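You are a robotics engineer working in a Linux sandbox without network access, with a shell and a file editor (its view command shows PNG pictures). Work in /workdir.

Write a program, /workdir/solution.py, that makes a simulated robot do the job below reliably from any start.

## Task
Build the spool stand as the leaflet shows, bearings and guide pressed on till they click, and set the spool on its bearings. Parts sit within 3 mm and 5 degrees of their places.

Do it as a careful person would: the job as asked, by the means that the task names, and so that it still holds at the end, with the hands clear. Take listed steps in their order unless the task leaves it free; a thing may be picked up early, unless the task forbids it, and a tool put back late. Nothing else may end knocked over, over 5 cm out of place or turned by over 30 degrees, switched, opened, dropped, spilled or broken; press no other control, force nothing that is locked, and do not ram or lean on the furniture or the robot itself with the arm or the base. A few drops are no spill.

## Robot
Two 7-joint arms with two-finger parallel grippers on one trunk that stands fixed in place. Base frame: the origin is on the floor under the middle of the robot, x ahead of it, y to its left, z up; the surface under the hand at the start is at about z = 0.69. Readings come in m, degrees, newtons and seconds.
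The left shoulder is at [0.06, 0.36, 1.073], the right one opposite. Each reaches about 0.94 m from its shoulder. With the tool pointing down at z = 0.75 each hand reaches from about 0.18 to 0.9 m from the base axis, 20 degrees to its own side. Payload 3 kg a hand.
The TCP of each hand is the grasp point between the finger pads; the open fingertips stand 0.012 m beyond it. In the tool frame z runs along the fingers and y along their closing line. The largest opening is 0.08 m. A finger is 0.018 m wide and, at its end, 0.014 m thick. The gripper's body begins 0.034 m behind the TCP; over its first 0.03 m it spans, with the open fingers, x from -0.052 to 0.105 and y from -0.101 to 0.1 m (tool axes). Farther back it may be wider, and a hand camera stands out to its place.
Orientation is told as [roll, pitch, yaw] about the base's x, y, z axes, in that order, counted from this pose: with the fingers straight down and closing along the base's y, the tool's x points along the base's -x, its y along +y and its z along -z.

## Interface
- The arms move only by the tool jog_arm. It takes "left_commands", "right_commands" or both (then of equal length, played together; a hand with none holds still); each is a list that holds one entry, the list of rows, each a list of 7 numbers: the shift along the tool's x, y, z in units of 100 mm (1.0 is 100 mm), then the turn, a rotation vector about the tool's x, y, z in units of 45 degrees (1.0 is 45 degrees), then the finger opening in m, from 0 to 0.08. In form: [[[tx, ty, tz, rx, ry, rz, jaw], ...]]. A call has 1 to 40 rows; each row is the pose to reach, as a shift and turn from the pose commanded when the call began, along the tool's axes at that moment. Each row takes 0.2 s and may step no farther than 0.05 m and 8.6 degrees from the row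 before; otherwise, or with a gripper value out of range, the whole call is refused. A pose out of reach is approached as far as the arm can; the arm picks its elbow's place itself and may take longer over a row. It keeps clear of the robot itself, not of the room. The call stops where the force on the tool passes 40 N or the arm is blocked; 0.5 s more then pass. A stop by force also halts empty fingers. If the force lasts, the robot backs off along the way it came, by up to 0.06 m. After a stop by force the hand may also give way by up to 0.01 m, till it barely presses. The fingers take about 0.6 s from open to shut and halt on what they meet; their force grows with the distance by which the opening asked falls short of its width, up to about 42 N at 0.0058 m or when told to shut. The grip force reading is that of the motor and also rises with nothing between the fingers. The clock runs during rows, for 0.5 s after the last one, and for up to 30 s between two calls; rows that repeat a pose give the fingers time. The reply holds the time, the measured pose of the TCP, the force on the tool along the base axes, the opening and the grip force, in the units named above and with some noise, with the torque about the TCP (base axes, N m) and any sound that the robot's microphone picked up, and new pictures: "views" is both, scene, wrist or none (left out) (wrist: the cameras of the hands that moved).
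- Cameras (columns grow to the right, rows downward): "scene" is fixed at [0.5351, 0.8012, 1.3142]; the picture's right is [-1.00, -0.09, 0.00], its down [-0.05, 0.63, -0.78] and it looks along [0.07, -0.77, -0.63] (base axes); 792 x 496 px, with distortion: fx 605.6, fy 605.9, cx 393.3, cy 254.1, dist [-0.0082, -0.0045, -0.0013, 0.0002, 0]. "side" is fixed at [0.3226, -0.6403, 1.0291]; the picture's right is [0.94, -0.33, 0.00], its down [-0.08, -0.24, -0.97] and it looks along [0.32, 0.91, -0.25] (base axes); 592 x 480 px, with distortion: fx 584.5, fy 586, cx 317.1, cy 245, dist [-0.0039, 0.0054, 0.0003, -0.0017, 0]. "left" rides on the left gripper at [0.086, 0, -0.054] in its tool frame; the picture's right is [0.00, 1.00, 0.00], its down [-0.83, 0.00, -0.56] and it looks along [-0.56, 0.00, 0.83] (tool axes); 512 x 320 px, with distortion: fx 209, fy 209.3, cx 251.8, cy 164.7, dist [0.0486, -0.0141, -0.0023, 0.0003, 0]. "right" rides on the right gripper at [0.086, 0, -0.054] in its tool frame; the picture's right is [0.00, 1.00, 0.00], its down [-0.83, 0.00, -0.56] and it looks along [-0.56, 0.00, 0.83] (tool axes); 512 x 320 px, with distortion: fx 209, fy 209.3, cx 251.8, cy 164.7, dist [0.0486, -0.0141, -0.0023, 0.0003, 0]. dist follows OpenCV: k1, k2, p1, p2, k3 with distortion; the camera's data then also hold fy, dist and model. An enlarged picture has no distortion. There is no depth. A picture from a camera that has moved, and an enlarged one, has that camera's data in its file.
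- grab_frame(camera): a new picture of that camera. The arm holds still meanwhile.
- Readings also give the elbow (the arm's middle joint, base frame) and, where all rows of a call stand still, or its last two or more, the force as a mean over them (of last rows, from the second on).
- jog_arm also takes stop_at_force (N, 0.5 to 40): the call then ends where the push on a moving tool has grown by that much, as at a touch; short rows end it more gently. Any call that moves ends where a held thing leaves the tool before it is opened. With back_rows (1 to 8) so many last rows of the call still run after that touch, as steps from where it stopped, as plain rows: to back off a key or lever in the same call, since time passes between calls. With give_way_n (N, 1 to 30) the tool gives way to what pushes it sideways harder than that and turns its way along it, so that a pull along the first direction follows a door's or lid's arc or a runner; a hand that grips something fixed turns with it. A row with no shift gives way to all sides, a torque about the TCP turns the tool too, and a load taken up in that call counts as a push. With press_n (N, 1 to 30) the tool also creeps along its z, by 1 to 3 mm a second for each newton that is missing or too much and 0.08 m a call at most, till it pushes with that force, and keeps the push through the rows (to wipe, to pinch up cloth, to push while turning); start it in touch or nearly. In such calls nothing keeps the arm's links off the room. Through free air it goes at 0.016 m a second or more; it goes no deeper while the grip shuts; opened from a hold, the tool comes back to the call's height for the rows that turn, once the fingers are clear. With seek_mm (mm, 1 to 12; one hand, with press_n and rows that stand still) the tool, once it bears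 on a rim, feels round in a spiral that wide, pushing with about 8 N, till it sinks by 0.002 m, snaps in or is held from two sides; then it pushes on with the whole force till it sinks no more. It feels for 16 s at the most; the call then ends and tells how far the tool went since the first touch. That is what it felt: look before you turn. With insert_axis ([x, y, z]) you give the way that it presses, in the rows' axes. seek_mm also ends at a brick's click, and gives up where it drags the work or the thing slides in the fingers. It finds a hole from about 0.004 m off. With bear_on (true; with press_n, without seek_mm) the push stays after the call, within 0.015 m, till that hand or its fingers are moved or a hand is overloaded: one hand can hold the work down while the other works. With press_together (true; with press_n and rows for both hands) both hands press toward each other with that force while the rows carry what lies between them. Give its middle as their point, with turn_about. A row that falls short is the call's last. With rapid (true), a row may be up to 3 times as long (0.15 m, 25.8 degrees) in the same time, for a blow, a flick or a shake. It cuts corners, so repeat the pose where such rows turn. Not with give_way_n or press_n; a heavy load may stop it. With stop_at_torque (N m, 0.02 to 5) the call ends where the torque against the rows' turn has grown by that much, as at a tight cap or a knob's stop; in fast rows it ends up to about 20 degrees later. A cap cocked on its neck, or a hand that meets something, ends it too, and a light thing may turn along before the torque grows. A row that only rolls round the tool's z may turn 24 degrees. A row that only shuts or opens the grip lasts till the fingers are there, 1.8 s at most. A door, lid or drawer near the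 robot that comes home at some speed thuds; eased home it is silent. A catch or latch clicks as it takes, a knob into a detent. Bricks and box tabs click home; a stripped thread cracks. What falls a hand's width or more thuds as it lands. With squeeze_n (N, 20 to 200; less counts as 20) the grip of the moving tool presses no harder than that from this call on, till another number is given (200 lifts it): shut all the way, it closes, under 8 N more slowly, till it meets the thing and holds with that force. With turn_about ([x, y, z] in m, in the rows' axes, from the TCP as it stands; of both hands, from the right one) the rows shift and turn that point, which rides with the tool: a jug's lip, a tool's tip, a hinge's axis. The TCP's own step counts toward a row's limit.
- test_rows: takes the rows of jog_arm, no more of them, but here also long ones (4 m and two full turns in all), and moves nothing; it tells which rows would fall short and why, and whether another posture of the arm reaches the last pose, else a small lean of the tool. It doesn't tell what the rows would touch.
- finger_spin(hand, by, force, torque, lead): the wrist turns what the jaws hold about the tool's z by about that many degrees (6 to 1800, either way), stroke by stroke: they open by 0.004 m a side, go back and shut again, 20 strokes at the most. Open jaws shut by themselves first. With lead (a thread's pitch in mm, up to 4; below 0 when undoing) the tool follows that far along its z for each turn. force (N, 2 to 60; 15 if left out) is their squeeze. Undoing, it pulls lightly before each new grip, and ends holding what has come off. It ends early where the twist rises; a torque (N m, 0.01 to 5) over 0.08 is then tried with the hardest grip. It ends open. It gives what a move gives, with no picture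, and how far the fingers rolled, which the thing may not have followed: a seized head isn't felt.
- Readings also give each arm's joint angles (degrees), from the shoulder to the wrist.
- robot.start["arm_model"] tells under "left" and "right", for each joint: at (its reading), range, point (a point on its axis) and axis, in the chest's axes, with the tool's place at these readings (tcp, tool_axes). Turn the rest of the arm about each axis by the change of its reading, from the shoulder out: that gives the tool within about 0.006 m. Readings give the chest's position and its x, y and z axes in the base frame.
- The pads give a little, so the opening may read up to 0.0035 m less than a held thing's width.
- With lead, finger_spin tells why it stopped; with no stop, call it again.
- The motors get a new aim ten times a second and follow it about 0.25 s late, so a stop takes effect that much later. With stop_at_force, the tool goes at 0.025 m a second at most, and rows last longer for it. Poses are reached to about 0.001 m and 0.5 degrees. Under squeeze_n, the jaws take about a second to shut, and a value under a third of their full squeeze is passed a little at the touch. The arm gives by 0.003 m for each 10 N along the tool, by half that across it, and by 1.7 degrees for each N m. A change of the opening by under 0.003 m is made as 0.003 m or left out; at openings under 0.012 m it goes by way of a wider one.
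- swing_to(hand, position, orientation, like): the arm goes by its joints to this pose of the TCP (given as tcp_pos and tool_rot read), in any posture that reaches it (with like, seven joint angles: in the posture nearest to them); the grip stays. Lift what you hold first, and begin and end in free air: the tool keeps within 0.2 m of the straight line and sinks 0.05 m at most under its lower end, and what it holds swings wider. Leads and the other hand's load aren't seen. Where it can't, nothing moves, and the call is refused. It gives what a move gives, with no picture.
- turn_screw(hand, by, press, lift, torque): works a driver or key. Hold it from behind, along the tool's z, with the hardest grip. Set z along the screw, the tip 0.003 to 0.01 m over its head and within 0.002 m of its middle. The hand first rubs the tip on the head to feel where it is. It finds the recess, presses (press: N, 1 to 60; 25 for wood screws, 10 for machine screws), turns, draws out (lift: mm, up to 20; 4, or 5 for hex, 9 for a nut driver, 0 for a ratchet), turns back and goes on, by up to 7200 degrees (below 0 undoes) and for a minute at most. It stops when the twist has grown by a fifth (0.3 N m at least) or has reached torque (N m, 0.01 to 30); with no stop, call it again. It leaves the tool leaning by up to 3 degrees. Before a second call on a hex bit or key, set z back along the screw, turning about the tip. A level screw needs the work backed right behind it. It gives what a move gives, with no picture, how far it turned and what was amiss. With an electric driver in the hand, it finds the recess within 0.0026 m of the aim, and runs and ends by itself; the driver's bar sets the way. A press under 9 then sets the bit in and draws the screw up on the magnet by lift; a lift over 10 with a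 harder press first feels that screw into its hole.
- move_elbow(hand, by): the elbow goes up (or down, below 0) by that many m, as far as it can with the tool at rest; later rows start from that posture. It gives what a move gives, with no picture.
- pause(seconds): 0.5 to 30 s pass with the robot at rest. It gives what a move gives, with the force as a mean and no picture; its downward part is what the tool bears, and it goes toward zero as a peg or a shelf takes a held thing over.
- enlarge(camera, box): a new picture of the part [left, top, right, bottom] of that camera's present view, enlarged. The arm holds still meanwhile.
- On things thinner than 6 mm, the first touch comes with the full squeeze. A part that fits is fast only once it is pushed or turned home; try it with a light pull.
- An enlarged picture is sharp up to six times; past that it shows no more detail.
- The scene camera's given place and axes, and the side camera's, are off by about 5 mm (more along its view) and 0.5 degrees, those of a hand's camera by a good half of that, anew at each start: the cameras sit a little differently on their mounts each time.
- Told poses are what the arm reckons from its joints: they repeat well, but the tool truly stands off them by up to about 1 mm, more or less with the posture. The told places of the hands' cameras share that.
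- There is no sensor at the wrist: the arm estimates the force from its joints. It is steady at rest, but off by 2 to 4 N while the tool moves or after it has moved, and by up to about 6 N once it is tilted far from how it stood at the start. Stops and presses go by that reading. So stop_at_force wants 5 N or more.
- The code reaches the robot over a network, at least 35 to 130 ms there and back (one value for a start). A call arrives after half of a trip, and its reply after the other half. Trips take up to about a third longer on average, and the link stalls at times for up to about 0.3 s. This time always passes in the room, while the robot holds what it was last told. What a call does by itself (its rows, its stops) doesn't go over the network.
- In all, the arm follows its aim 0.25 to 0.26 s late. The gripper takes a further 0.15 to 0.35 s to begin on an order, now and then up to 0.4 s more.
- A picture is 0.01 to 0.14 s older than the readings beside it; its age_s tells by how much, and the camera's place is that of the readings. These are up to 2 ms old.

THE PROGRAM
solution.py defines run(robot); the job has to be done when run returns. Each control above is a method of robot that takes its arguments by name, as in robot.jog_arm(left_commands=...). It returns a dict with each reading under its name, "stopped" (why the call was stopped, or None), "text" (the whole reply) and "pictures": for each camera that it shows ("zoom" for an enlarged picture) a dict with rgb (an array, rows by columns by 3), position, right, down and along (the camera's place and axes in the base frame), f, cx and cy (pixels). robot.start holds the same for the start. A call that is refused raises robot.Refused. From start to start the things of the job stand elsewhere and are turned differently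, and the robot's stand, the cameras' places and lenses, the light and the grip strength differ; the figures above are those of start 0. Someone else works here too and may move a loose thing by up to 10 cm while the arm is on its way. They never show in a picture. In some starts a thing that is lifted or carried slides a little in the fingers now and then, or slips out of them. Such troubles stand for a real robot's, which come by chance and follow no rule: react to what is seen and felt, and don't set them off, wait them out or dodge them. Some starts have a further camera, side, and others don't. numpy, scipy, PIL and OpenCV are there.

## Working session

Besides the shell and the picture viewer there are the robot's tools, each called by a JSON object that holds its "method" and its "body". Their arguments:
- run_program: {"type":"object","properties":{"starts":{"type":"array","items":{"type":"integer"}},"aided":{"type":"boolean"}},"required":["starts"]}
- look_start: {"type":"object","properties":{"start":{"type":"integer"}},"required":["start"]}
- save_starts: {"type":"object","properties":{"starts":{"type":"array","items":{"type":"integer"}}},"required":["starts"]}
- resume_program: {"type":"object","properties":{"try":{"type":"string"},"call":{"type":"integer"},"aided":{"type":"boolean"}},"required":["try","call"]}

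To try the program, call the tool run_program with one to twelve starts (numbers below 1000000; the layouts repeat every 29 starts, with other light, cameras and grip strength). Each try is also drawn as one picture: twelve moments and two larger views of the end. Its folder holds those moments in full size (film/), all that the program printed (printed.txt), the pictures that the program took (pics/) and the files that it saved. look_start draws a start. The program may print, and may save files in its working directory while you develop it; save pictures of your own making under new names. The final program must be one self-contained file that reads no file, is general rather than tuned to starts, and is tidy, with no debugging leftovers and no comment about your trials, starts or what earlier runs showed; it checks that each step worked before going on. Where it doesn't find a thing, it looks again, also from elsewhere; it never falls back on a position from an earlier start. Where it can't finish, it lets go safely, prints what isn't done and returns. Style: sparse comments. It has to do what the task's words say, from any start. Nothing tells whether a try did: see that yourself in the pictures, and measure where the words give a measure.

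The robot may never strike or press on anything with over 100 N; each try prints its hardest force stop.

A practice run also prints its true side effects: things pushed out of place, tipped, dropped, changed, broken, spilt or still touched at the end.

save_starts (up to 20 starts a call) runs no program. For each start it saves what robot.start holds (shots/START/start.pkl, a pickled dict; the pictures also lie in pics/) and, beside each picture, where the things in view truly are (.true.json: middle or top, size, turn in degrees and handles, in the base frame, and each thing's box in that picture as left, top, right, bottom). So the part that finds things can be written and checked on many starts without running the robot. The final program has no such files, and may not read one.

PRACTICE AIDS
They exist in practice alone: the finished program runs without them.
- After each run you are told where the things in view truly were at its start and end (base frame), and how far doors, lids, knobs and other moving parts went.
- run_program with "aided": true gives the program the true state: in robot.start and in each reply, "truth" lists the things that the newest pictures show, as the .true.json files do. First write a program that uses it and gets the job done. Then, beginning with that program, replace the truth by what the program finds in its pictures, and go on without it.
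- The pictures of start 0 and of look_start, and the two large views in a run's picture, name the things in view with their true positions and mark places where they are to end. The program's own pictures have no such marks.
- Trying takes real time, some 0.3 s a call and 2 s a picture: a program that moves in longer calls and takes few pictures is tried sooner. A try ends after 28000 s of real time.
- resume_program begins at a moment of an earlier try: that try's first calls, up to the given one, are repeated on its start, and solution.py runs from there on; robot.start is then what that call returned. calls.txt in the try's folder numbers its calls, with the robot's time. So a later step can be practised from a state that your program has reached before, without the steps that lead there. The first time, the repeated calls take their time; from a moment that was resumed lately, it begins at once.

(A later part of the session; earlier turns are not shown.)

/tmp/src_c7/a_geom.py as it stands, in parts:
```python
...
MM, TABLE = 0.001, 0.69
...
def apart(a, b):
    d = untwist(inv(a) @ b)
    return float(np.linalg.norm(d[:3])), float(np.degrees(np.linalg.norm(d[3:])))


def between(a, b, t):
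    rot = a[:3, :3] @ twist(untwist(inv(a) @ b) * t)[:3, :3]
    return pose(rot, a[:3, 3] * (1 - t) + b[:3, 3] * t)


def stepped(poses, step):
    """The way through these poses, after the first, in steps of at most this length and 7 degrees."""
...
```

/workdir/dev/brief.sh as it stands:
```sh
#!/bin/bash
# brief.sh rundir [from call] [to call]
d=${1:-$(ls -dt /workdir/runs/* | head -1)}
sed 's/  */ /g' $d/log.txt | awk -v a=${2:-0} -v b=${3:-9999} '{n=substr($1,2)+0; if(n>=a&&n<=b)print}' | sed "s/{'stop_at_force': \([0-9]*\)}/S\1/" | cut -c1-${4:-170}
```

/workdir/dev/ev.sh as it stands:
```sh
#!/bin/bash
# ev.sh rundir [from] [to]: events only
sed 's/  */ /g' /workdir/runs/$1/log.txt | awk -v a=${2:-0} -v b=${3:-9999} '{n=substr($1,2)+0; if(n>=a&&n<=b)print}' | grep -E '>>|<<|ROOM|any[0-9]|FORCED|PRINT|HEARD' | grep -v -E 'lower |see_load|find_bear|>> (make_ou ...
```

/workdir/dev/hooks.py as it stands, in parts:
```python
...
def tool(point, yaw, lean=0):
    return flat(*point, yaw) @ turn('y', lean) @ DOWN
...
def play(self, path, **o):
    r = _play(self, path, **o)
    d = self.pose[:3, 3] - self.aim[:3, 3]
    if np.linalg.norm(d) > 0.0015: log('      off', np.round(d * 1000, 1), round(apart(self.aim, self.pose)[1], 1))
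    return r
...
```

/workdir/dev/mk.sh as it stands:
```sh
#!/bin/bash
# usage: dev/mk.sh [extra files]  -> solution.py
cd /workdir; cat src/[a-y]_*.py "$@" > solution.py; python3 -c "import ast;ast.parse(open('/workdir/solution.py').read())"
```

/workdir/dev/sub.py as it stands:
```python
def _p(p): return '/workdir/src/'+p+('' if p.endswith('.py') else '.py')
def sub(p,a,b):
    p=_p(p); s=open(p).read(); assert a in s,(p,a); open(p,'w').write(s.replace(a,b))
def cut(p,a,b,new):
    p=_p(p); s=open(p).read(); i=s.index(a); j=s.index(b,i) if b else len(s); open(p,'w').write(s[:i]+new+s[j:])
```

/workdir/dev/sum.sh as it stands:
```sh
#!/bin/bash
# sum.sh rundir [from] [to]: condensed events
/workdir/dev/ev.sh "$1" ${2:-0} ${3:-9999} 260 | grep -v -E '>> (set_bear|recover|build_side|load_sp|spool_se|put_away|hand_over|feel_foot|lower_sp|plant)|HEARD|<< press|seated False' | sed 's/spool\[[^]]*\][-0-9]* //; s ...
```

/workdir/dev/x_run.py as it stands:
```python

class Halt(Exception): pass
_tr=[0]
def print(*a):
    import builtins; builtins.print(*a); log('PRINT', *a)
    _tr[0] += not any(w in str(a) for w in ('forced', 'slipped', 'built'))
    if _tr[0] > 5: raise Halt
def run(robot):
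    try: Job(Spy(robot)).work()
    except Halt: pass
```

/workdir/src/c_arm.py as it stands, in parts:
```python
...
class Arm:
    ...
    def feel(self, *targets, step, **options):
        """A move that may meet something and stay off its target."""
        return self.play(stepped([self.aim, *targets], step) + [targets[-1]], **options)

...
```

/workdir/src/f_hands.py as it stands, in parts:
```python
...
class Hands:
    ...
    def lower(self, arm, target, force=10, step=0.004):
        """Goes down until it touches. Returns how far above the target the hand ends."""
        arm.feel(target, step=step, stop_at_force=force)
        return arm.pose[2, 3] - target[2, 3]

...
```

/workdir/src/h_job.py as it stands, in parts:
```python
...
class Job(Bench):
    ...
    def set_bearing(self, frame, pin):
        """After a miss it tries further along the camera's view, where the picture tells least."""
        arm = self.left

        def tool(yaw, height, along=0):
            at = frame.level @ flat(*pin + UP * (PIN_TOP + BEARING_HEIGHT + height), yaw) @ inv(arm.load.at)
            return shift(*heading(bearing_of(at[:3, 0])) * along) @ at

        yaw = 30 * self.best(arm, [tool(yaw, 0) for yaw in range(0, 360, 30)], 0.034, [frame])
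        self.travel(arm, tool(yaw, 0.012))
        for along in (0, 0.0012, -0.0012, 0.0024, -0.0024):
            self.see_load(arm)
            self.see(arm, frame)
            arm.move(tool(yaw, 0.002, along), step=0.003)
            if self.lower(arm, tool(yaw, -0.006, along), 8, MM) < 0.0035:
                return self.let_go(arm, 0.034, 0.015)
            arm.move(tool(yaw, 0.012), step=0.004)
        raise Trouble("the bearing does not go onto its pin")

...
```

{"method": "run_program", "body": {"starts": [57,58,59,60,61,62,63,64,65,66], "aided": true}}

```text
start 57: the program ran to its end; ended at 620 s after 276 calls; force stops 0; side effects: none; picture: runs/059_start57/film.png
truly, at the start (base frame, m): stand base middle [0.795, 0.108, 0.698], turned 84.0 degrees; side frame middle [0.576, 0.281, 0.699], turned -93.0 degrees; side frame middle [0.779, 0.284, 0.699], turned -92.0 degrees; sample spool middle [0.747, -0.06, 0.766], turned 6.0 degrees; ball bearing middle [0.598, 0.103, 0.705], turned -83.0 degrees; ball bearing middle [0.605, 0.05, 0.705], turned -83.0 degrees; ball bearing middle [0.611, -0.003, 0.705], turned -83.0 degrees; ball bearing middle [0.618, -0.055, 0.705], turned -83.0 degrees; filament guide middle [0.624, -0.108, 0.733], turned -83.0 degrees; peg board middle [0.611, -0.003, 0.699], turned -83.0 degrees; spool cradle middle [0.747, -0.06, 0.698], turned 6.0 degrees
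truly, at the end (base frame, m): stand base middle [0.671, 0.246, 0.698], turned 94.0 degrees; side frame middle [0.649, 0.232, 0.721], turned 94.0 degrees; side frame middle [0.695, 0.235, 0.721], turned -86.0 degrees; sample spool middle [0.672, 0.234, 0.793], turned -86.0 degrees; ball bearing middle [0.656, 0.19, 0.724], turned 92.0 degrees; ball bearing middle [0.65, 0.274, 0.724], turned 94.0 degrees; ball bearing middle [0.688, 0.277, 0.724], turned -89.0 degrees; ball bearing middle [0.694, 0.193, 0.724], turned -86.0 degrees; filament guide middle [0.666, 0.316, 0.735], turned -86.0 degrees
The stand is built and carries the spool.

start 58: the program ran to its end; ended at 637 s after 286 calls; force stops 0; side effects: none; picture: runs/059_start58/film.png
truly, at the start (base frame, m): stand base middle [0.706, 0.13, 0.698], turned -111.0 degrees; side frame middle [0.541, 0.195, 0.699], turned -16.0 degrees; side frame middle [0.603, 0.361, 0.699], turned 157.0 degrees; sample spool middle [0.668, -0.139, 0.766], turned -11.0 degrees; ball bearing middle [0.527, 0.108, 0.705], turned -82.0 degrees; ball bearing middle [0.534, 0.056, 0.705], turned -82.0 degrees; ball bearing middle [0.541, 0.003, 0.705], turned -82.0 degrees; ball bearing middle [0.548, -0.049, 0.705], turned -82.0 degrees; filament guide middle [0.555, -0.102, 0.733], turned -82.0 degrees; spool cradle middle [0.668, -0.139, 0.698], turned -11.0 degrees; peg board middle [0.541, 0.003, 0.699], turned -82.0 degrees; leaflet middle [0.969, 0.079, 0.823], turned -97.0 degrees
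truly, at the end (base frame, m): stand base middle [0.679, 0.162, 0.698], turned -104.0 degrees; side frame middle [0.659, 0.18, 0.721], turned 76.0 degrees; side frame middle [0.705, 0.169, 0.721], turned -104.0 degrees; sample spool middle [0.682, 0.174, 0.793], turned 76.0 degrees; ball bearing middle [0.712, 0.21, 0.724], turned 76.0 degrees; ball bearing middle [0.691, 0.129, 0.724], turned 76.0 degrees; ball bearing middle [0.652, 0.138, 0.724], turned 76.0 degrees; ball bearing middle [0.673, 0.22, 0.724], turned 76.0 degrees; filament guide middle [0.662, 0.094, 0.735], turned -105.0 degrees; roller middle [0.765, -0.539, 0.749], turned -90.0 degrees
truly, parts that move: spare teaching panel stop button slides from 0 (shut) to 5 (open) mm: 0 at the start, 0 to 0 on the way, 0 at the end
The stand is built and carries the spool.

start 59: the program ran to its end; ended at 617 s after 283 calls; force stops 0; side effects: none; picture: runs/059_start59/film.png
truly, at the start (base frame, m): stand base middle [0.752, 0.034, 0.698], turned 53.0 degrees; side frame middle [0.581, 0.32, 0.699], turned 69.0 degrees; side frame middle [0.739, 0.278, 0.699], turned 94.0 degrees; sample spool middle [0.763, -0.164, 0.766], turned -19.0 degrees; ball bearing middle [0.555, 0.164, 0.705], turned -86.0 degrees; ball bearing middle [0.558, 0.111, 0.705], turned -86.0 degrees; ball bearing middle [0.561, 0.058, 0.705], turned -86.0 degrees; ball bearing middle [0.565, 0.005, 0.705], turned -86.0 degrees; filament guide middle [0.568, -0.048, 0.733], turned -86.0 degrees; spool cradle middle [0.763, -0.164, 0.698], turned -19.0 degrees; peg board middle [0.561, 0.058, 0.699], turned -86.0 degrees
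truly, at the end (base frame, m): stand base middle [0.706, 0.139, 0.698], turned 59.0 degrees; side frame middle [0.68, 0.14, 0.721], turned 59.0 degrees; side frame middle [0.72, 0.117, 0.721], turned -121.0 degrees; sample spool middle [0.7, 0.129, 0.793], turned 59.0 degrees; ball bearing middle [0.662, 0.102, 0.724], turned -121.0 degrees; ball bearing middle [0.705, 0.175, 0.724], turned -122.0 degrees; ball bearing middle [0.738, 0.155, 0.724], turned 58.0 degrees; ball bearing middle [0.695, 0.083, 0.724], turned -20.0 degrees; filament guide middle [0.742, 0.199, 0.735], turned -120.0 degrees
The stand is built and carries the spool.

start 60: the program ran to its end; ended at 845 s after 355 calls; force stops 0; side effects: none; picture: runs/059_start60/film.png
truly, at the start (base frame, m): stand base middle [0.767, -0.093, 0.698], turned 90.0 degrees; side frame middle [0.576, 0.258, 0.699], turned -101.0 degrees; side frame middle [0.79, 0.088, 0.699], turned 58.0 degrees; sample spool middle [0.756, -0.287, 0.766], turned 10.0 degrees; ball bearing middle [0.575, -0.001, 0.705], turned -97.0 degrees; ball bearing middle [0.568, -0.053, 0.705], turned -97.0 degrees; ball bearing middle [0.561, -0.106, 0.705], turned -97.0 degrees; ball bearing middle [0.555, -0.158, 0.705], turned -97.0 degrees; filament guide middle [0.548, -0.211, 0.733], turned -97.0 degrees; peg board middle [0.561, -0.106, 0.699], turned -97.0 degrees; spool cradle middle [0.756, -0.287, 0.698], turned 10.0 degrees
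truly, at the end (base frame, m): stand base middle [0.629, 0.156, 0.698], turned 98.0 degrees; side frame middle [0.607, 0.141, 0.721], turned 98.0 degrees; side frame middle [0.654, 0.147, 0.721], turned -82.0 degrees; sample spool middle [0.631, 0.144, 0.793], turned -82.0 degrees; ball bearing middle [0.617, 0.1, 0.724], turned 98.0 degrees; ball bearing middle [0.605, 0.183, 0.724], turned 98.0 degrees; ball bearing middle [0.644, 0.188, 0.724], turned 98.0 degrees; ball bearing middle [0.656, 0.105, 0.724], turned -38.0 degrees; filament guide middle [0.619, 0.225, 0.735], turned -82.0 degrees
The stand is built and carries the spool.

start 61: the program ran to its end; ended at 853 s after 372 calls; force stops 0; side effects: none; picture: runs/059_start61/film.png
truly, at the start (base frame, m): stand base middle [0.764, -0.048, 0.698], turned 90.0 degrees; side frame middle [0.575, 0.225, 0.699], turned 25.0 degrees; side frame middle [0.801, 0.201, 0.699], turned 97.0 degrees; sample spool middle [0.749, -0.245, 0.766], turned -7.0 degrees; ball bearing middle [0.575, -0.031, 0.705], turned -83.0 degrees; ball bearing middle [0.581, -0.084, 0.705], turned -83.0 degrees; ball bearing middle [0.588, -0.137, 0.705], turned -83.0 degrees; ball bearing middle [0.594, -0.189, 0.705], turned -83.0 degrees; filament guide middle [0.6, -0.242, 0.733], turned -83.0 degrees; peg board middle [0.588, -0.137, 0.699], turned -83.0 degrees; spool cradle middle [0.749, -0.245, 0.698], turned -7.0 degrees
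truly, at the end (base frame, m): stand base middle [0.669, 0.105, 0.698], turned 89.0 degrees; side frame middle [0.645, 0.094, 0.721], turned 89.0 degrees; side frame middle [0.692, 0.093, 0.721], turned -91.0 degrees; sample spool middle [0.668, 0.093, 0.793], turned -91.0 degrees; ball bearing middle [0.648, 0.051, 0.724], turned -132.0 degrees; ball bearing middle [0.65, 0.135, 0.724], turned -118.0 degrees; ball bearing middle [0.689, 0.135, 0.724], turned 88.0 degrees; ball bearing middle [0.687, 0.051, 0.724], turned 28.0 degrees; filament guide middle [0.67, 0.175, 0.735], turned -91.0 degrees
truly, parts that move: spare teaching panel stop button slides from 0 (shut) to 5 (open) mm: 0 at the start, 0 to 0 on the way, 0 at the end
the first frame: the frame is not where it was
The stand is built and carries the spool.

start 62: the program ran to its end; ended at 1368 s after 597 calls; force stops 0; side effects: none; picture: runs/059_start62/film.png
truly, at the start (base frame, m): stand base middle [0.772, 0.064, 0.698], turned 122.0 degrees; side frame middle [0.609, 0.289, 0.699], turned -84.0 degrees; side frame middle [0.82, 0.317, 0.699], turned -95.0 degrees; sample spool middle [0.746, -0.136, 0.766], turned -8.0 degrees; ball bearing middle [0.595, 0.149, 0.705], turned -86.0 degrees; ball bearing middle [0.599, 0.096, 0.705], turned -86.0 degrees; ball bearing middle [0.603, 0.043, 0.705], turned -86.0 degrees; ball bearing middle [0.607, -0.01, 0.705], turned -86.0 degrees; filament guide middle [0.61, -0.062, 0.733], turned -86.0 degrees; spool cradle middle [0.746, -0.136, 0.698], turned -8.0 degrees; peg board middle [0.603, 0.043, 0.699], turned -86.0 degrees
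truly, at the end (base frame, m): stand base middle [0.738, 0.314, 0.698], turned 125.0 degrees; side frame middle [0.764, 0.318, 0.721], turned -55.0 degrees; side frame middle [0.725, 0.29, 0.721], turned 125.0 degrees; sample spool middle [0.745, 0.304, 0.793], turned -55.0 degrees; ball bearing middle [0.753, 0.258, 0.724], turned 125.0 degrees; ball bearing middle [0.704, 0.327, 0.724], turned 125.0 degrees; ball bearing middle [0.737, 0.35, 0.724], turned -55.0 degrees; ball bearing middle [0.785, 0.281, 0.724], turned -55.0 degrees; filament guide middle [0.697, 0.371, 0.735], turned -55.0 degrees
the first frame: the frame slipped out of the left hand
the first frame: the frame slipped out of the left hand
the first frame: the frame slipped out of the left hand
the first frame: the frame slipped out of the left hand
The stand is built and carries the spool.

start 63: the program ran to its end; ended at 732 s after 310 calls; force stops 0; side effects: none; picture: runs/059_start63/film.png
truly, at the start (base frame, m): stand base middle [0.816, 0.171, 0.698], turned 132.0 degrees; side frame middle [0.583, 0.298, 0.699], turned 66.0 degrees; side frame middle [0.717, 0.348, 0.699], turned 8.0 degrees; sample spool middle [0.768, -0.08, 0.766], turned 1.0 degrees; ball bearing middle [0.609, 0.132, 0.705], turned -83.0 degrees; ball bearing middle [0.615, 0.08, 0.705], turned -83.0 degrees; ball bearing middle [0.622, 0.027, 0.705], turned -83.0 degrees; ball bearing middle [0.629, -0.025, 0.705], turned -83.0 degrees; filament guide middle [0.636, -0.078, 0.733], turned -83.0 degrees; peg board middle [0.622, 0.027, 0.699], turned -83.0 degrees; spool cradle middle [0.768, -0.08, 0.698], turned 1.0 degrees
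truly, at the end (base frame, m): stand base middle [0.726, 0.243, 0.698], turned 130.0 degrees; side frame middle [0.752, 0.249, 0.721], turned -50.0 degrees; side frame middle [0.717, 0.219, 0.721], turned 130.0 degrees; sample spool middle [0.734, 0.234, 0.793], turned -50.0 degrees; ball bearing middle [0.747, 0.189, 0.724], turned 131.0 degrees; ball bearing middle [0.692, 0.253, 0.724], turned 131.0 degrees; ball bearing middle [0.722, 0.278, 0.724], turned 60.0 degrees; ball bearing middle [0.776, 0.214, 0.724], turned 36.0 degrees; filament guide middle [0.681, 0.296, 0.735], turned -49.0 degrees
The stand is built and carries the spool.

start 64: the program ran to its end; ended at 1075 s after 464 calls; force stops 0; side effects: none; picture: runs/059_start64/film.png
truly, at the start (base frame, m): stand base middle [0.711, 0.027, 0.698], turned -171.0 degrees; side frame middle [0.507, 0.163, 0.699], turned -105.0 degrees; side frame middle [0.662, 0.179, 0.699], turned 18.0 degrees; sample spool middle [0.697, -0.184, 0.766], turned -27.0 degrees; ball bearing middle [0.556, 0.021, 0.705], turned -89.0 degrees; ball bearing middle [0.557, -0.032, 0.705], turned -89.0 degrees; ball bearing middle [0.558, -0.085, 0.705], turned -89.0 degrees; ball bearing middle [0.559, -0.138, 0.705], turned -89.0 degrees; filament guide middle [0.56, -0.191, 0.733], turned -89.0 degrees; peg board middle [0.558, -0.085, 0.699], turned -89.0 degrees; spool cradle middle [0.697, -0.184, 0.698], turned -27.0 degrees
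truly, at the end (base frame, m): stand base middle [0.63, 0.227, 0.698], turned -145.0 degrees; side frame middle [0.653, 0.214, 0.721], turned -145.0 degrees; side frame middle [0.626, 0.253, 0.721], turned 35.0 degrees; sample spool middle [0.64, 0.233, 0.793], turned 35.0 degrees; ball bearing middle [0.686, 0.241, 0.724], turned -145.0 degrees; ball bearing middle [0.617, 0.193, 0.724], turned -145.0 degrees; ball bearing middle [0.594, 0.226, 0.724], turned 44.0 degrees; ball bearing middle [0.663, 0.274, 0.724], turned -146.0 degrees; filament guide middle [0.573, 0.187, 0.735], turned -145.0 degrees
truly, parts that move: spare teaching panel stop button slides from 0 (shut) to 5 (open) mm: 0 at the start, 0 to 0 on the way, 0 at the end
the first frame: the frame is not where it was
the first frame: the bearing slipped out of the left hand
the spool: the spool slipped out of the left hand
The stand is built and carries the spool.

start 65: the program ran to its end; ended at 1649 s after 697 calls; force stops 2, the hardest at 40 N; side effects: none; picture: runs/059_start65/film.png
truly, at the start (base frame, m): stand base middle [0.772, -0.007, 0.698], turned -68.0 degrees; side frame middle [0.639, 0.234, 0.699], turned -76.0 degrees; side frame middle [0.777, 0.171, 0.699], turned -70.0 degrees; sample spool middle [0.733, -0.226, 0.766], turned -10.0 degrees; ball bearing middle [0.604, 0.066, 0.705], turned -96.0 degrees; ball bearing middle [0.599, 0.013, 0.705], turned -96.0 degrees; ball bearing middle [0.594, -0.04, 0.705], turned -96.0 degrees; ball bearing middle [0.588, -0.092, 0.705], turned -96.0 degrees; filament guide middle [0.583, -0.145, 0.733], turned -96.0 degrees; peg board middle [0.594, -0.04, 0.699], turned -96.0 degrees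; spool cradle middle [0.733, -0.226, 0.698], turned -10.0 degrees
truly, at the end (base frame, m): stand base middle [0.736, 0.279, 0.698], turned -68.0 degrees; side frame middle [0.709, 0.281, 0.721], turned 112.0 degrees; side frame middle [0.753, 0.299, 0.721], turned -68.0 degrees; sample spool middle [0.732, 0.29, 0.793], turned -69.0 degrees; ball bearing middle [0.729, 0.244, 0.724], turned 112.0 degrees; ball bearing middle [0.734, 0.336, 0.724], turned -68.0 degrees; ball bearing middle [0.765, 0.258, 0.724], turned -68.0 degrees; ball bearing middle [0.697, 0.322, 0.724], turned -51.0 degrees; filament guide middle [0.762, 0.214, 0.735], turned -66.0 degrees
truly, parts that move: spare teaching panel stop button slides from 0 (shut) to 5 (open) mm: 0 at the start, 0 to 0 on the way, 0 at the end
the first frame: the frame slipped out of the left hand
the first frame: the frame slipped out of the left hand
the first frame: the left arm was stopped: stopped in row 1 (left hand): the force on the tool passed its limit at 40 N (the readings are from after the stop); the commanded pose is now the measured one
the first frame: the bearing slipped out of the left hand
the first frame: the bearing slipped out of the left hand
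the second frame: the frame slipped out of the left hand
The stand is built and carries the spool.

start 66: the program ran to its end; ended at 677 s after 296 calls; force stops 0; side effects: none; picture: runs/059_start66/film.png
truly, at the start (base frame, m): stand base middle [0.796, 0.066, 0.698], turned 139.0 degrees; side frame middle [0.627, 0.285, 0.699], turned 101.0 degrees; side frame middle [0.766, 0.285, 0.699], turned 90.0 degrees; sample spool middle [0.807, -0.09, 0.766], turned -22.0 degrees; ball bearing middle [0.663, 0.053, 0.705], turned -102.0 degrees; ball bearing middle [0.652, 0.001, 0.705], turned -102.0 degrees; ball bearing middle [0.641, -0.051, 0.705], turned -102.0 degrees; ball bearing middle [0.63, -0.103, 0.705], turned -102.0 degrees; filament guide middle [0.619, -0.155, 0.733], turned -102.0 degrees; peg board middle [0.641, -0.051, 0.699], turned -102.0 degrees; spool cradle middle [0.807, -0.09, 0.698], turned -22.0 degrees
truly, at the end (base frame, m): stand base middle [0.721, 0.328, 0.698], turned 139.0 degrees; side frame middle [0.715, 0.303, 0.721], turned 139.0 degrees; side frame middle [0.746, 0.338, 0.721], turned -41.0 degrees; sample spool middle [0.73, 0.32, 0.793], turned -41.0 degrees; ball bearing middle [0.75, 0.278, 0.724], turned -41.0 degrees; ball bearing middle [0.686, 0.333, 0.724], turned -41.0 degrees; ball bearing middle [0.712, 0.363, 0.724], turned 139.0 degrees; ball bearing middle [0.775, 0.308, 0.724], turned 139.0 degrees; filament guide middle [0.668, 0.374, 0.735], turned -41.0 degrees
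The stand is built and carries the spool.
```

```bash
cd /workdir; grep -n "passed its limit\|blocked" runs/059_start65/log.txt | cut -c1-200; dev/sum.sh 059_start65 0 420 | cut -c1-150 | head -90
```

```text
303:[203]     jog l t=484.9 [601.9 479.4 711.4] [-0.1 -0.2 90.4] F [ 0.  -2.2  0.3] w 0.029 q [  1 121  80]  stopped in row 1 (left hand): the force on the tool passed its limit at 40 N (the readings 
304:[203] !! set_bearing the left arm was stopped: stopped in row 1 (left hand): the force on the tool passed its limit at 40 N (the readings are from after the stop); the commanded pose is now the me
305:[203] !! fit_bearings the left arm was stopped: stopped in row 1 (left hand): the force on the tool passed its limit at 40 N (the readings are from after the stop); the commanded pose is now the m
306:[203] !! fetch_frame the left arm was stopped: stopped in row 1 (left hand): the force on the tool passed its limit at 40 N (the readings are from after the stop); the commanded pose is now the me
307:[203] !! build_side the left arm was stopped: stopped in row 1 (left hand): the force on the tool passed its limit at 40 N (the readings are from after the stop); the commanded pose is now the mea
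308:[203] PRINT the first frame: the left arm was stopped: stopped in row 1 (left hand): the force on the tool passed its limit at 40 N (the readings are from after the stop); the commanded pose is no
631:[424]     jog l t=1018.2 [669.9 430.  703.6] [ 0.   0.2 15.1] F [-0.6 -2.3  1.1] w 0.0396 q [  1 107  10] {'stop_at_force': 10} stopped in row 5 (left hand): the force on the tool passed its limit
[17] ROOM base[771 -6 706]-68 frame[612 228 694]-76 frame[750 165 694]-70 guide[ 581 -143 694]-96
[17] >> move_aside frame
[17] >> pick left frame 0.036 
[28] >> move_aside frame
[28] >> pick left frame 0.036 
[36] PRINT the first frame: the frame slipped out of the left hand
[51] any29 frame share 1.00 3.7s
[51] << make_out frame [583.96 432.53 695.62] [ -0.59 0.24 -74.76] False tilt 1
[53] any30 frame share 0.93 10.9s
[53] << make_out frame [766.5 322.48 695.6 ] [ -0.53 0.04 -38.95] False tilt 1
[84] ROOM base[771 -6 706]-68 frame[584 433 696]-75 frame[767 322 696]-39 guide[ 581 -143 694]-97
[84] >> move_aside frame
[84] >> pick left frame 0.036 
[93] PRINT the first frame: the frame slipped out of the left hand
[108] any45 frame share 1.00 4.3s
[108] << make_out frame [583.93 432.34 695.32] [ -0.32 0.13 -74.82] False tilt 0
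[110] any46 frame share 0.90 3.2s
[110] << make_out frame [758.27 351.17 695.61] [ -0.55 0.2 -33.05] False tilt 1
[140] ROOM base[771 -6 706]-68 frame[584 432 695]-75 frame[758 351 696]-33 guide[ 580 -143 694]-96
[140] >> move_aside frame
[140] >> pick left frame 0.036 
[168] ROOM base[777 300 706]-64 frame[692 584 694]15 frame[581 432 694]-75 guide[ 581 -143 694]-97
[183] ROOM base[736 277 706]-67 frame[582 432 694]-75 frame[693 585 694]15 guide[ 583 -143 694]-90
[183] >> check_pins frame
[185] << gaps [None, None]
[185] >> pick left bearing 0.04 
[203] PRINT the first frame: the left arm was stopped: stopped in row 1 (left hand): the force on the tool passed its limit at 40 N (the readings are 
[218] any99 frame share 1.00 3.5s
[218] << make_out frame [584.66 430.5 695.37] [ -0.32 0.17 -74.41] False tilt 0
[220] any100 frame share 0.92 3.8s
[220] << make_out frame [695.92 584.53 694.89] [-0.24 0.27 14.94] False tilt 0
[250] ROOM base[736 277 706]-67 frame[585 430 695]-74 frame[696 585 695]15 guide[ 580 -144 694]-96
[250] >> move_aside frame
[250] >> pick left frame 0.036 
[261] >> check_pins frame
[264] << gaps [None, None]
[264] >> pick left bearing 0.04 
[267] >> pick left bearing 0.04 
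[285] >> pick left bearing 0.04 
[294] PRINT the first frame: the bearing slipped out of the left hand
[309] any126 frame share 0.95 4.2s
[309] << make_out frame [697.83 584.9 694.89] [-0.05 0.25 15.13] False tilt 0
[311] any127 frame share 1.00 3.2s
[311] << make_out frame [566.39 715.92 695.35] [ -0.39 -0.11 -60.12] False tilt 0
[341] ROOM base[736 277 706]-67 frame[698 585 695]15 frame[566 716 695]-60 guide[ 581 -144 694]-96 bearing[676 98 697]0
[341] >> check_pins frame
[344] << gaps [-1.3, None]
[349] >> pick left bearing 0.04 
[358] PRINT the first frame: the bearing slipped out of the left hand
[374] any146 frame share 1.00 3.4s
[374] << make_out frame [566.69 716.28 695.33] [ -0.53 -0.21 -60.15] False tilt 1
[376] any147 frame share 0.87 3.4s
[376] << make_out frame [699.92 586.14 695.25] [-0.45 0.23 15.09] False tilt 1
[409] ROOM base[736 277 706]-67 frame[567 716 695]-60 frame[700 586 695]15 guide[ 580 -144 694]-96 bearing[664 428 697]0
[409] >> check_pins frame
[413] << gaps [-1.46, None]
[418] >> pick left bearing 0.04 
```

```bash
cd /workdir; dev/brief.sh runs/059_start65 190 204 190; dev/brief.sh runs/059_start65 418 428 190;  dev/brief.sh runs/059_start65 30 36 150; dev/brief.sh runs/059_start65 88 93 150
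```

```text
[190] jog l t=463.5 [605.1 66.8 712.9] [ 0. 0.1 67. ] F [-1.9 -3.4 1.5] w 0.0396 q [ 6 106 101] S10 
[190] << lower -0.6
[191] jog l t=465.1 [605.1 66.8 712.8] [ 0. 0.1 67.1] F [-1.9 -3.3 1.4] w 0.0211 q [ 6 106 101] 
[192] jog l t=467.0 [605.8 66.7 738.3] [-0.1 0.1 67.1] F [-0.2 -0.4 -1.9] w 0.0211 q [ 6 108 101] 
[192] >> set_bearing frame 
[193] jog l t=473.1 [601. 479.5 729.9] [-0.2 0.2 90.4] F [-0.1 -2. -0.1] w 0.0211 q [ 2 122 80] 
[193] >> see_load left
[194] fit82 fit_bearing share 0.88 [600.98 478.46 727.72] rpy[ 0.49 0.19 -179.56] tilt 1
[195] fit83 orange share 0.91 [585.32 432.22 695.41] rpy[ -0.02 -0.32 -74.86] moved [-0.08 -0.17 1.41] [-0.02 -0.32 -0.01]
[196] jog l t=475.4 [601.5 480.6 718.6] [-0.1 -0.3 90.4] F [-0.2 -2.1 0.7] w 0.0211 q [ 1 121 80] 
[196] >> lower left 8 0.001
[197] jog l t=477.3 [602.2 481.1 716.6] [-0.1 -0.3 90.4] F [ 0.2 -1.8 -0.3] w 0.0211 q [ 1 121 80] S8 stopped in row 6 (left hand): touch
[197] << lower 5.91
[198] jog l t=479.1 [601.5 481. 728.5] [-0.1 -0.3 90.4] F [-0.4 -2.7 -0.9] w 0.0211 q [ 1 122 80] 
[198] >> see_load left
[199] fit84 fit_bearing share 0.87 [601.47 480.01 726.29] rpy[ -0.01 0.07 -179.6 ] tilt 0
[200] fit85 orange share 0.91 [585.71 431.86 695.64] rpy[ 0. -0.31 -74.95] moved [0.45 0.28 1.64] [ 0. -0.31 -0.09]
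[201] jog l t=481.4 [601.7 479.7 718.4] [-0.1 -0.3 90.4] F [-0.2 -1.7 -0.2] w 0.0211 q [ 1 121 80] 
[201] >> lower left 8 0.001
[202] jog l t=483.8 [602. 479.6 711.4] [-0.1 -0.2 90.4] F [-0.8 -2. 1.3] w 0.0211 q [ 1 121 80] S8 
[202] << lower 0.69
[203] jog l t=484.9 [601.9 479.4 711.4] [-0.1 -0.2 90.4] F [ 0. -2.2 0.3] w 0.029 q [ 1 121 80] stopped in row 1 (left hand): the force on the tool passed its limit at 40 N (the readings are
[203] !! set_bearing the left arm was stopped: stopped in row 1 (left hand): the force on the tool passed its limit at 40 N (the readings are from after the stop); the commanded pose is now 
[203] !! fit_bearings the left arm was stopped: stopped in row 1 (left hand): the force on the tool passed its limit at 40 N (the readings are from after the stop); the commanded pose is now
[203] !! fetch_frame the left arm was stopped: stopped in row 1 (left hand): the force on the tool passed its limit at 40 N (the readings are from after the stop); the commanded pose is now 
[203] !! build_side the left arm was stopped: stopped in row 1 (left hand): the force on the tool passed its limit at 40 N (the readings are from after the stop); the commanded pose is now t
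[203] PRINT the first frame: the left arm was stopped: stopped in row 1 (left hand): the force on the tool passed its limit at 40 N (the readings are from after the stop); the commanded pose
[203] >> recover False
[204] jog l t=486.5 [601.7 479.4 711.4] [-0.1 -0.2 90.4] F [-0.2 -2.3 -0.4] w 0.0411 q [ 1 121 80] 
[418] jog l t=1008.2 [655.6 603.5 747.4] [-0.1 -0.5 30.1] F [ 0.4 -2.6 -1. ] w 0.0114 q [ 0 103 7] 
[418] off [ 3.2 1.4 -1.1] 0.5
[418] << press 1.2
[418] >> fetch_bearing
[418] >> pick left bearing 0.04 
[419] jog l t=1009.7 [655.7 603.5 747.4] [-0.1 -0.6 30.1] F [ 0.3 -2.5 -1. ] w 0.0114 q [ 0 103 7] 
[419] off [ 3.3 1.4 -1.1] 0.6
[420] jog l t=1013.6 [671.1 430.3 725.5] [-0.1 -0.7 15.1] F [ 0.1 -2.4 0.3] w 0.0396 q [ 1 109 10] 
[420] off [ 3.7 1.7 -1.5] 0.7
[421] jog l t=1014.9 [667.5 428.2 727.2] [ 0. 0.2 15.1] F [ 0.5 -3.1 0. ] w 0.0396 q [ 2 109 10] 
[422] fit152 fit_bearing share 0.93 [666.18 429.15 697. ] rpy[0. 0. 0.] tilt 0
[423] jog l t=1016.4 [668.8 429.9 718.6] [ 0. 0.2 15.1] F [ 0.3 -2.4 0.5] w 0.0396 q [ 1 108 10] 
[423] >> lower left 
[424] jog l t=1018.2 [669.9 430. 703.6] [ 0. 0.2 15.1] F [-0.6 -2.3 1.1] w 0.0396 q [ 1 107 10] S10 stopped in row 5 (left hand): the force on the tool passed its limit at 40 N (the readings
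[424] << lower 0.3
[425] jog l t=1019.9 [669.8 430. 703.5] [ 0. 0.2 15.1] F [-0.6 -2.3 1.1] w 0.0213 q [ 1 107 10] 
[426] jog l t=1021.7 [670.6 430. 729. ] [ 0. 0.2 15.1] F [-0.9 -2.3 -0.8] w 0.0213 q [ 2 108 10] 
[426] >> set_bearing frame 
[427] jog l t=1025.7 [736.8 625.9 732.5] [-0.1 0.3 30. ] F [-0.2 -3.3 -0.2] w 0.0213 q [-1 76 7] 
[427] >> see_load left
[428] fit153 fit_bearing share 0.90 [732.86 623.66 727.2 ] rpy[ 0.49 0.13 120. ] tilt 1
[30] jog l t=62.8 [759.7 168. 738.6] [ -0.2 -0.1 -70.5] F [-1.7 -1.3 -0.4] w 0.0352 q [ 8 77 -49] 
[31] fit15 orange share 0.94 [753.57 163.36 695.52] rpy[ 0.14 0.27 -70.18] moved [2.27 2.63 1.52] [0.14 0.27 0.29]
[32] jog l t=64.3 [762.4 166.6 731.2] [ -0.1 -0.1 -70. ] F [-2.4 -0.9 0.3] w 0.0352 q [ 8 75 -49] 
[32] >> lower left 
[33] jog l t=66.5 [763.1 166.9 703.8] [ -0.1 -0.1 -70. ] F [-1.8 -1.8 2.4] w 0.0352 q [ 8 73 -49] S10 
[33] << lower 0.3
[34] jog l t=68.3 [763.1 166.9 703.8] [ -0.1 -0.2 -70. ] F [-1.7 -1.7 1.9] w 0.0191 q [ 8 73 -49] 
[35] jog l t=70.2 [762.4 166.9 729. ] [ -0.1 -0.1 -70. ] F [-0.4 -0.5 -0.8] w 0.0189 q [ 8 75 -49] 
[35] >> put_away left
[35] >> set_down left 
[36] jog l t=73.6 [768.7 377.7 723.6] [ -0.5 0. -30.1] F [-0.3 -0.3 0.9] w 0.0 q [ 1 82 -31] stopped in row 13 (left hand): the held thing left the to
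[36] !! set_down the frame slipped out of the left hand
[36] !! put_away the frame slipped out of the left hand
[36] !! move_aside the frame slipped out of the left hand
[36] !! build_side the frame slipped out of the left hand
[36] PRINT the first frame: the frame slipped out of the left hand
[36] >> recover False
[88] fit31 orange share 0.94 [767.03 323.11 695.41] rpy[ 0.18 0.24 -38.88] moved [0.01 0.83 1.41] [0.18 0.24 0.07]
[89] jog l t=194.9 [773. 331.2 732.8] [ 0.3 0.1 -38.8] F [ 0.1 -1.1 0.7] w 0.0359 q [ 8 81 -30] 
[89] >> lower left 
[90] jog l t=197.3 [773. 331.2 703.9] [ 0.2 0.1 -38.9] F [-1.5 -2.1 3.2] w 0.0359 q [ 8 78 -30] S10 
[90] << lower 0.4
[91] jog l t=198.9 [773.2 330.8 703.9] [ 0.2 0. -38.9] F [-0.9 -3.3 3.8] w 0.0191 q [ 8 78 -30] 
[92] jog l t=200.7 [773.5 330.7 727.9] [ 0.2 0.1 -38.9] F [ 0.4 -1.5 -1.5] w 0.0191 q [ 8 80 -30] 
[92] >> put_away left
[92] >> set_down left 
[93] jog l t=202.7 [752.3 402. 724.9] [ 0.1 0. -24.5] F [-0.7 -1.9 -0.6] w 0.0 q [ 6 87 -23] stopped in row 6 (left hand): the held thing left the too
[93] !! set_down the frame slipped out of the left hand
[93] !! put_away the frame slipped out of the left hand
[93] !! move_aside the frame slipped out of the left hand
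[93] !! build_side the frame slipped out of the left hand
[93] PRINT the first frame: the frame slipped out of the left hand
[93] >> recover False
```

```bash
cd /workdir; grep -o "jog [lr] .*passed its limit at [0-9]* N" runs/*/log.txt | sed 's/log.txt:.*limit at//' | sort | uniq -c | tr '\n' ';'; for r in 62 64; do dev/sum.sh 059_start$r | grep -i "print\|toppled\|seated" | cut -c1-140; done
```

```text
      1 runs/010_start0/ 40 N;      1 runs/018_start0/ 40 N;      1 runs/032_start12/ 40 N;      1 runs/042_start19/ 40 N;      1 runs/046_start25/ 40 N;      1 runs/051_start48/ 40 N;      1 runs/052_start48/ 44 N;      1 runs/053_start50/ 40 N;      2 runs/059_start65/ 40 N;[26] PRINT the first frame: the frame slipped out of the left hand
[81] PRINT the first frame: the frame slipped out of the left hand
[239] PRINT the first frame: the frame slipped out of the left hand
[323] PRINT the first frame: the frame slipped out of the left hand
[591] << seated True [-0.32 -0.23 -0.39] [ -0.18 20.29 179.74]
[597] PRINT The stand is built and carries the spool.
[31] PRINT the first frame: the frame is not where it was
[154] PRINT the first frame: the bearing slipped out of the left hand
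[428] PRINT the spool: the spool slipped out of the left hand
[458] << seated True [ 0.19 0.88 -0.4 ] [ 0.07 1.26 179.99]
[464] PRINT The stand is built and carries the spool.
```

```bash
cd /workdir/dev; cat > e1.py <<'E'
from sub import *
sub('f_hands', '''        """Goes down until it touches. Returns how far above the target the hand ends."""
        arm.feel(target, step=step, stop_at_force=force)
''', '''        """Goes down, slowly at the end, until it touches. Returns how far above the target the hand ends."""
        near = between(target, arm.aim, 0.004 / max(apart(target, arm.aim)[0], 0.004))
        arm.play(stepped([arm.aim, near], step) + stepped([near, target, target], MM), stop_at_force=force)
''')
sub('h_job', 'tool(yaw, -0.006, along), 8, MM) < 0.0035:', 'tool(yaw, -0.005, along), 8, MM) < 0.0025:')
E
python3 e1.py; cd ..; dev/mk.sh dev/hooks.py dev/x_run.py
```

```text
(no output)
```

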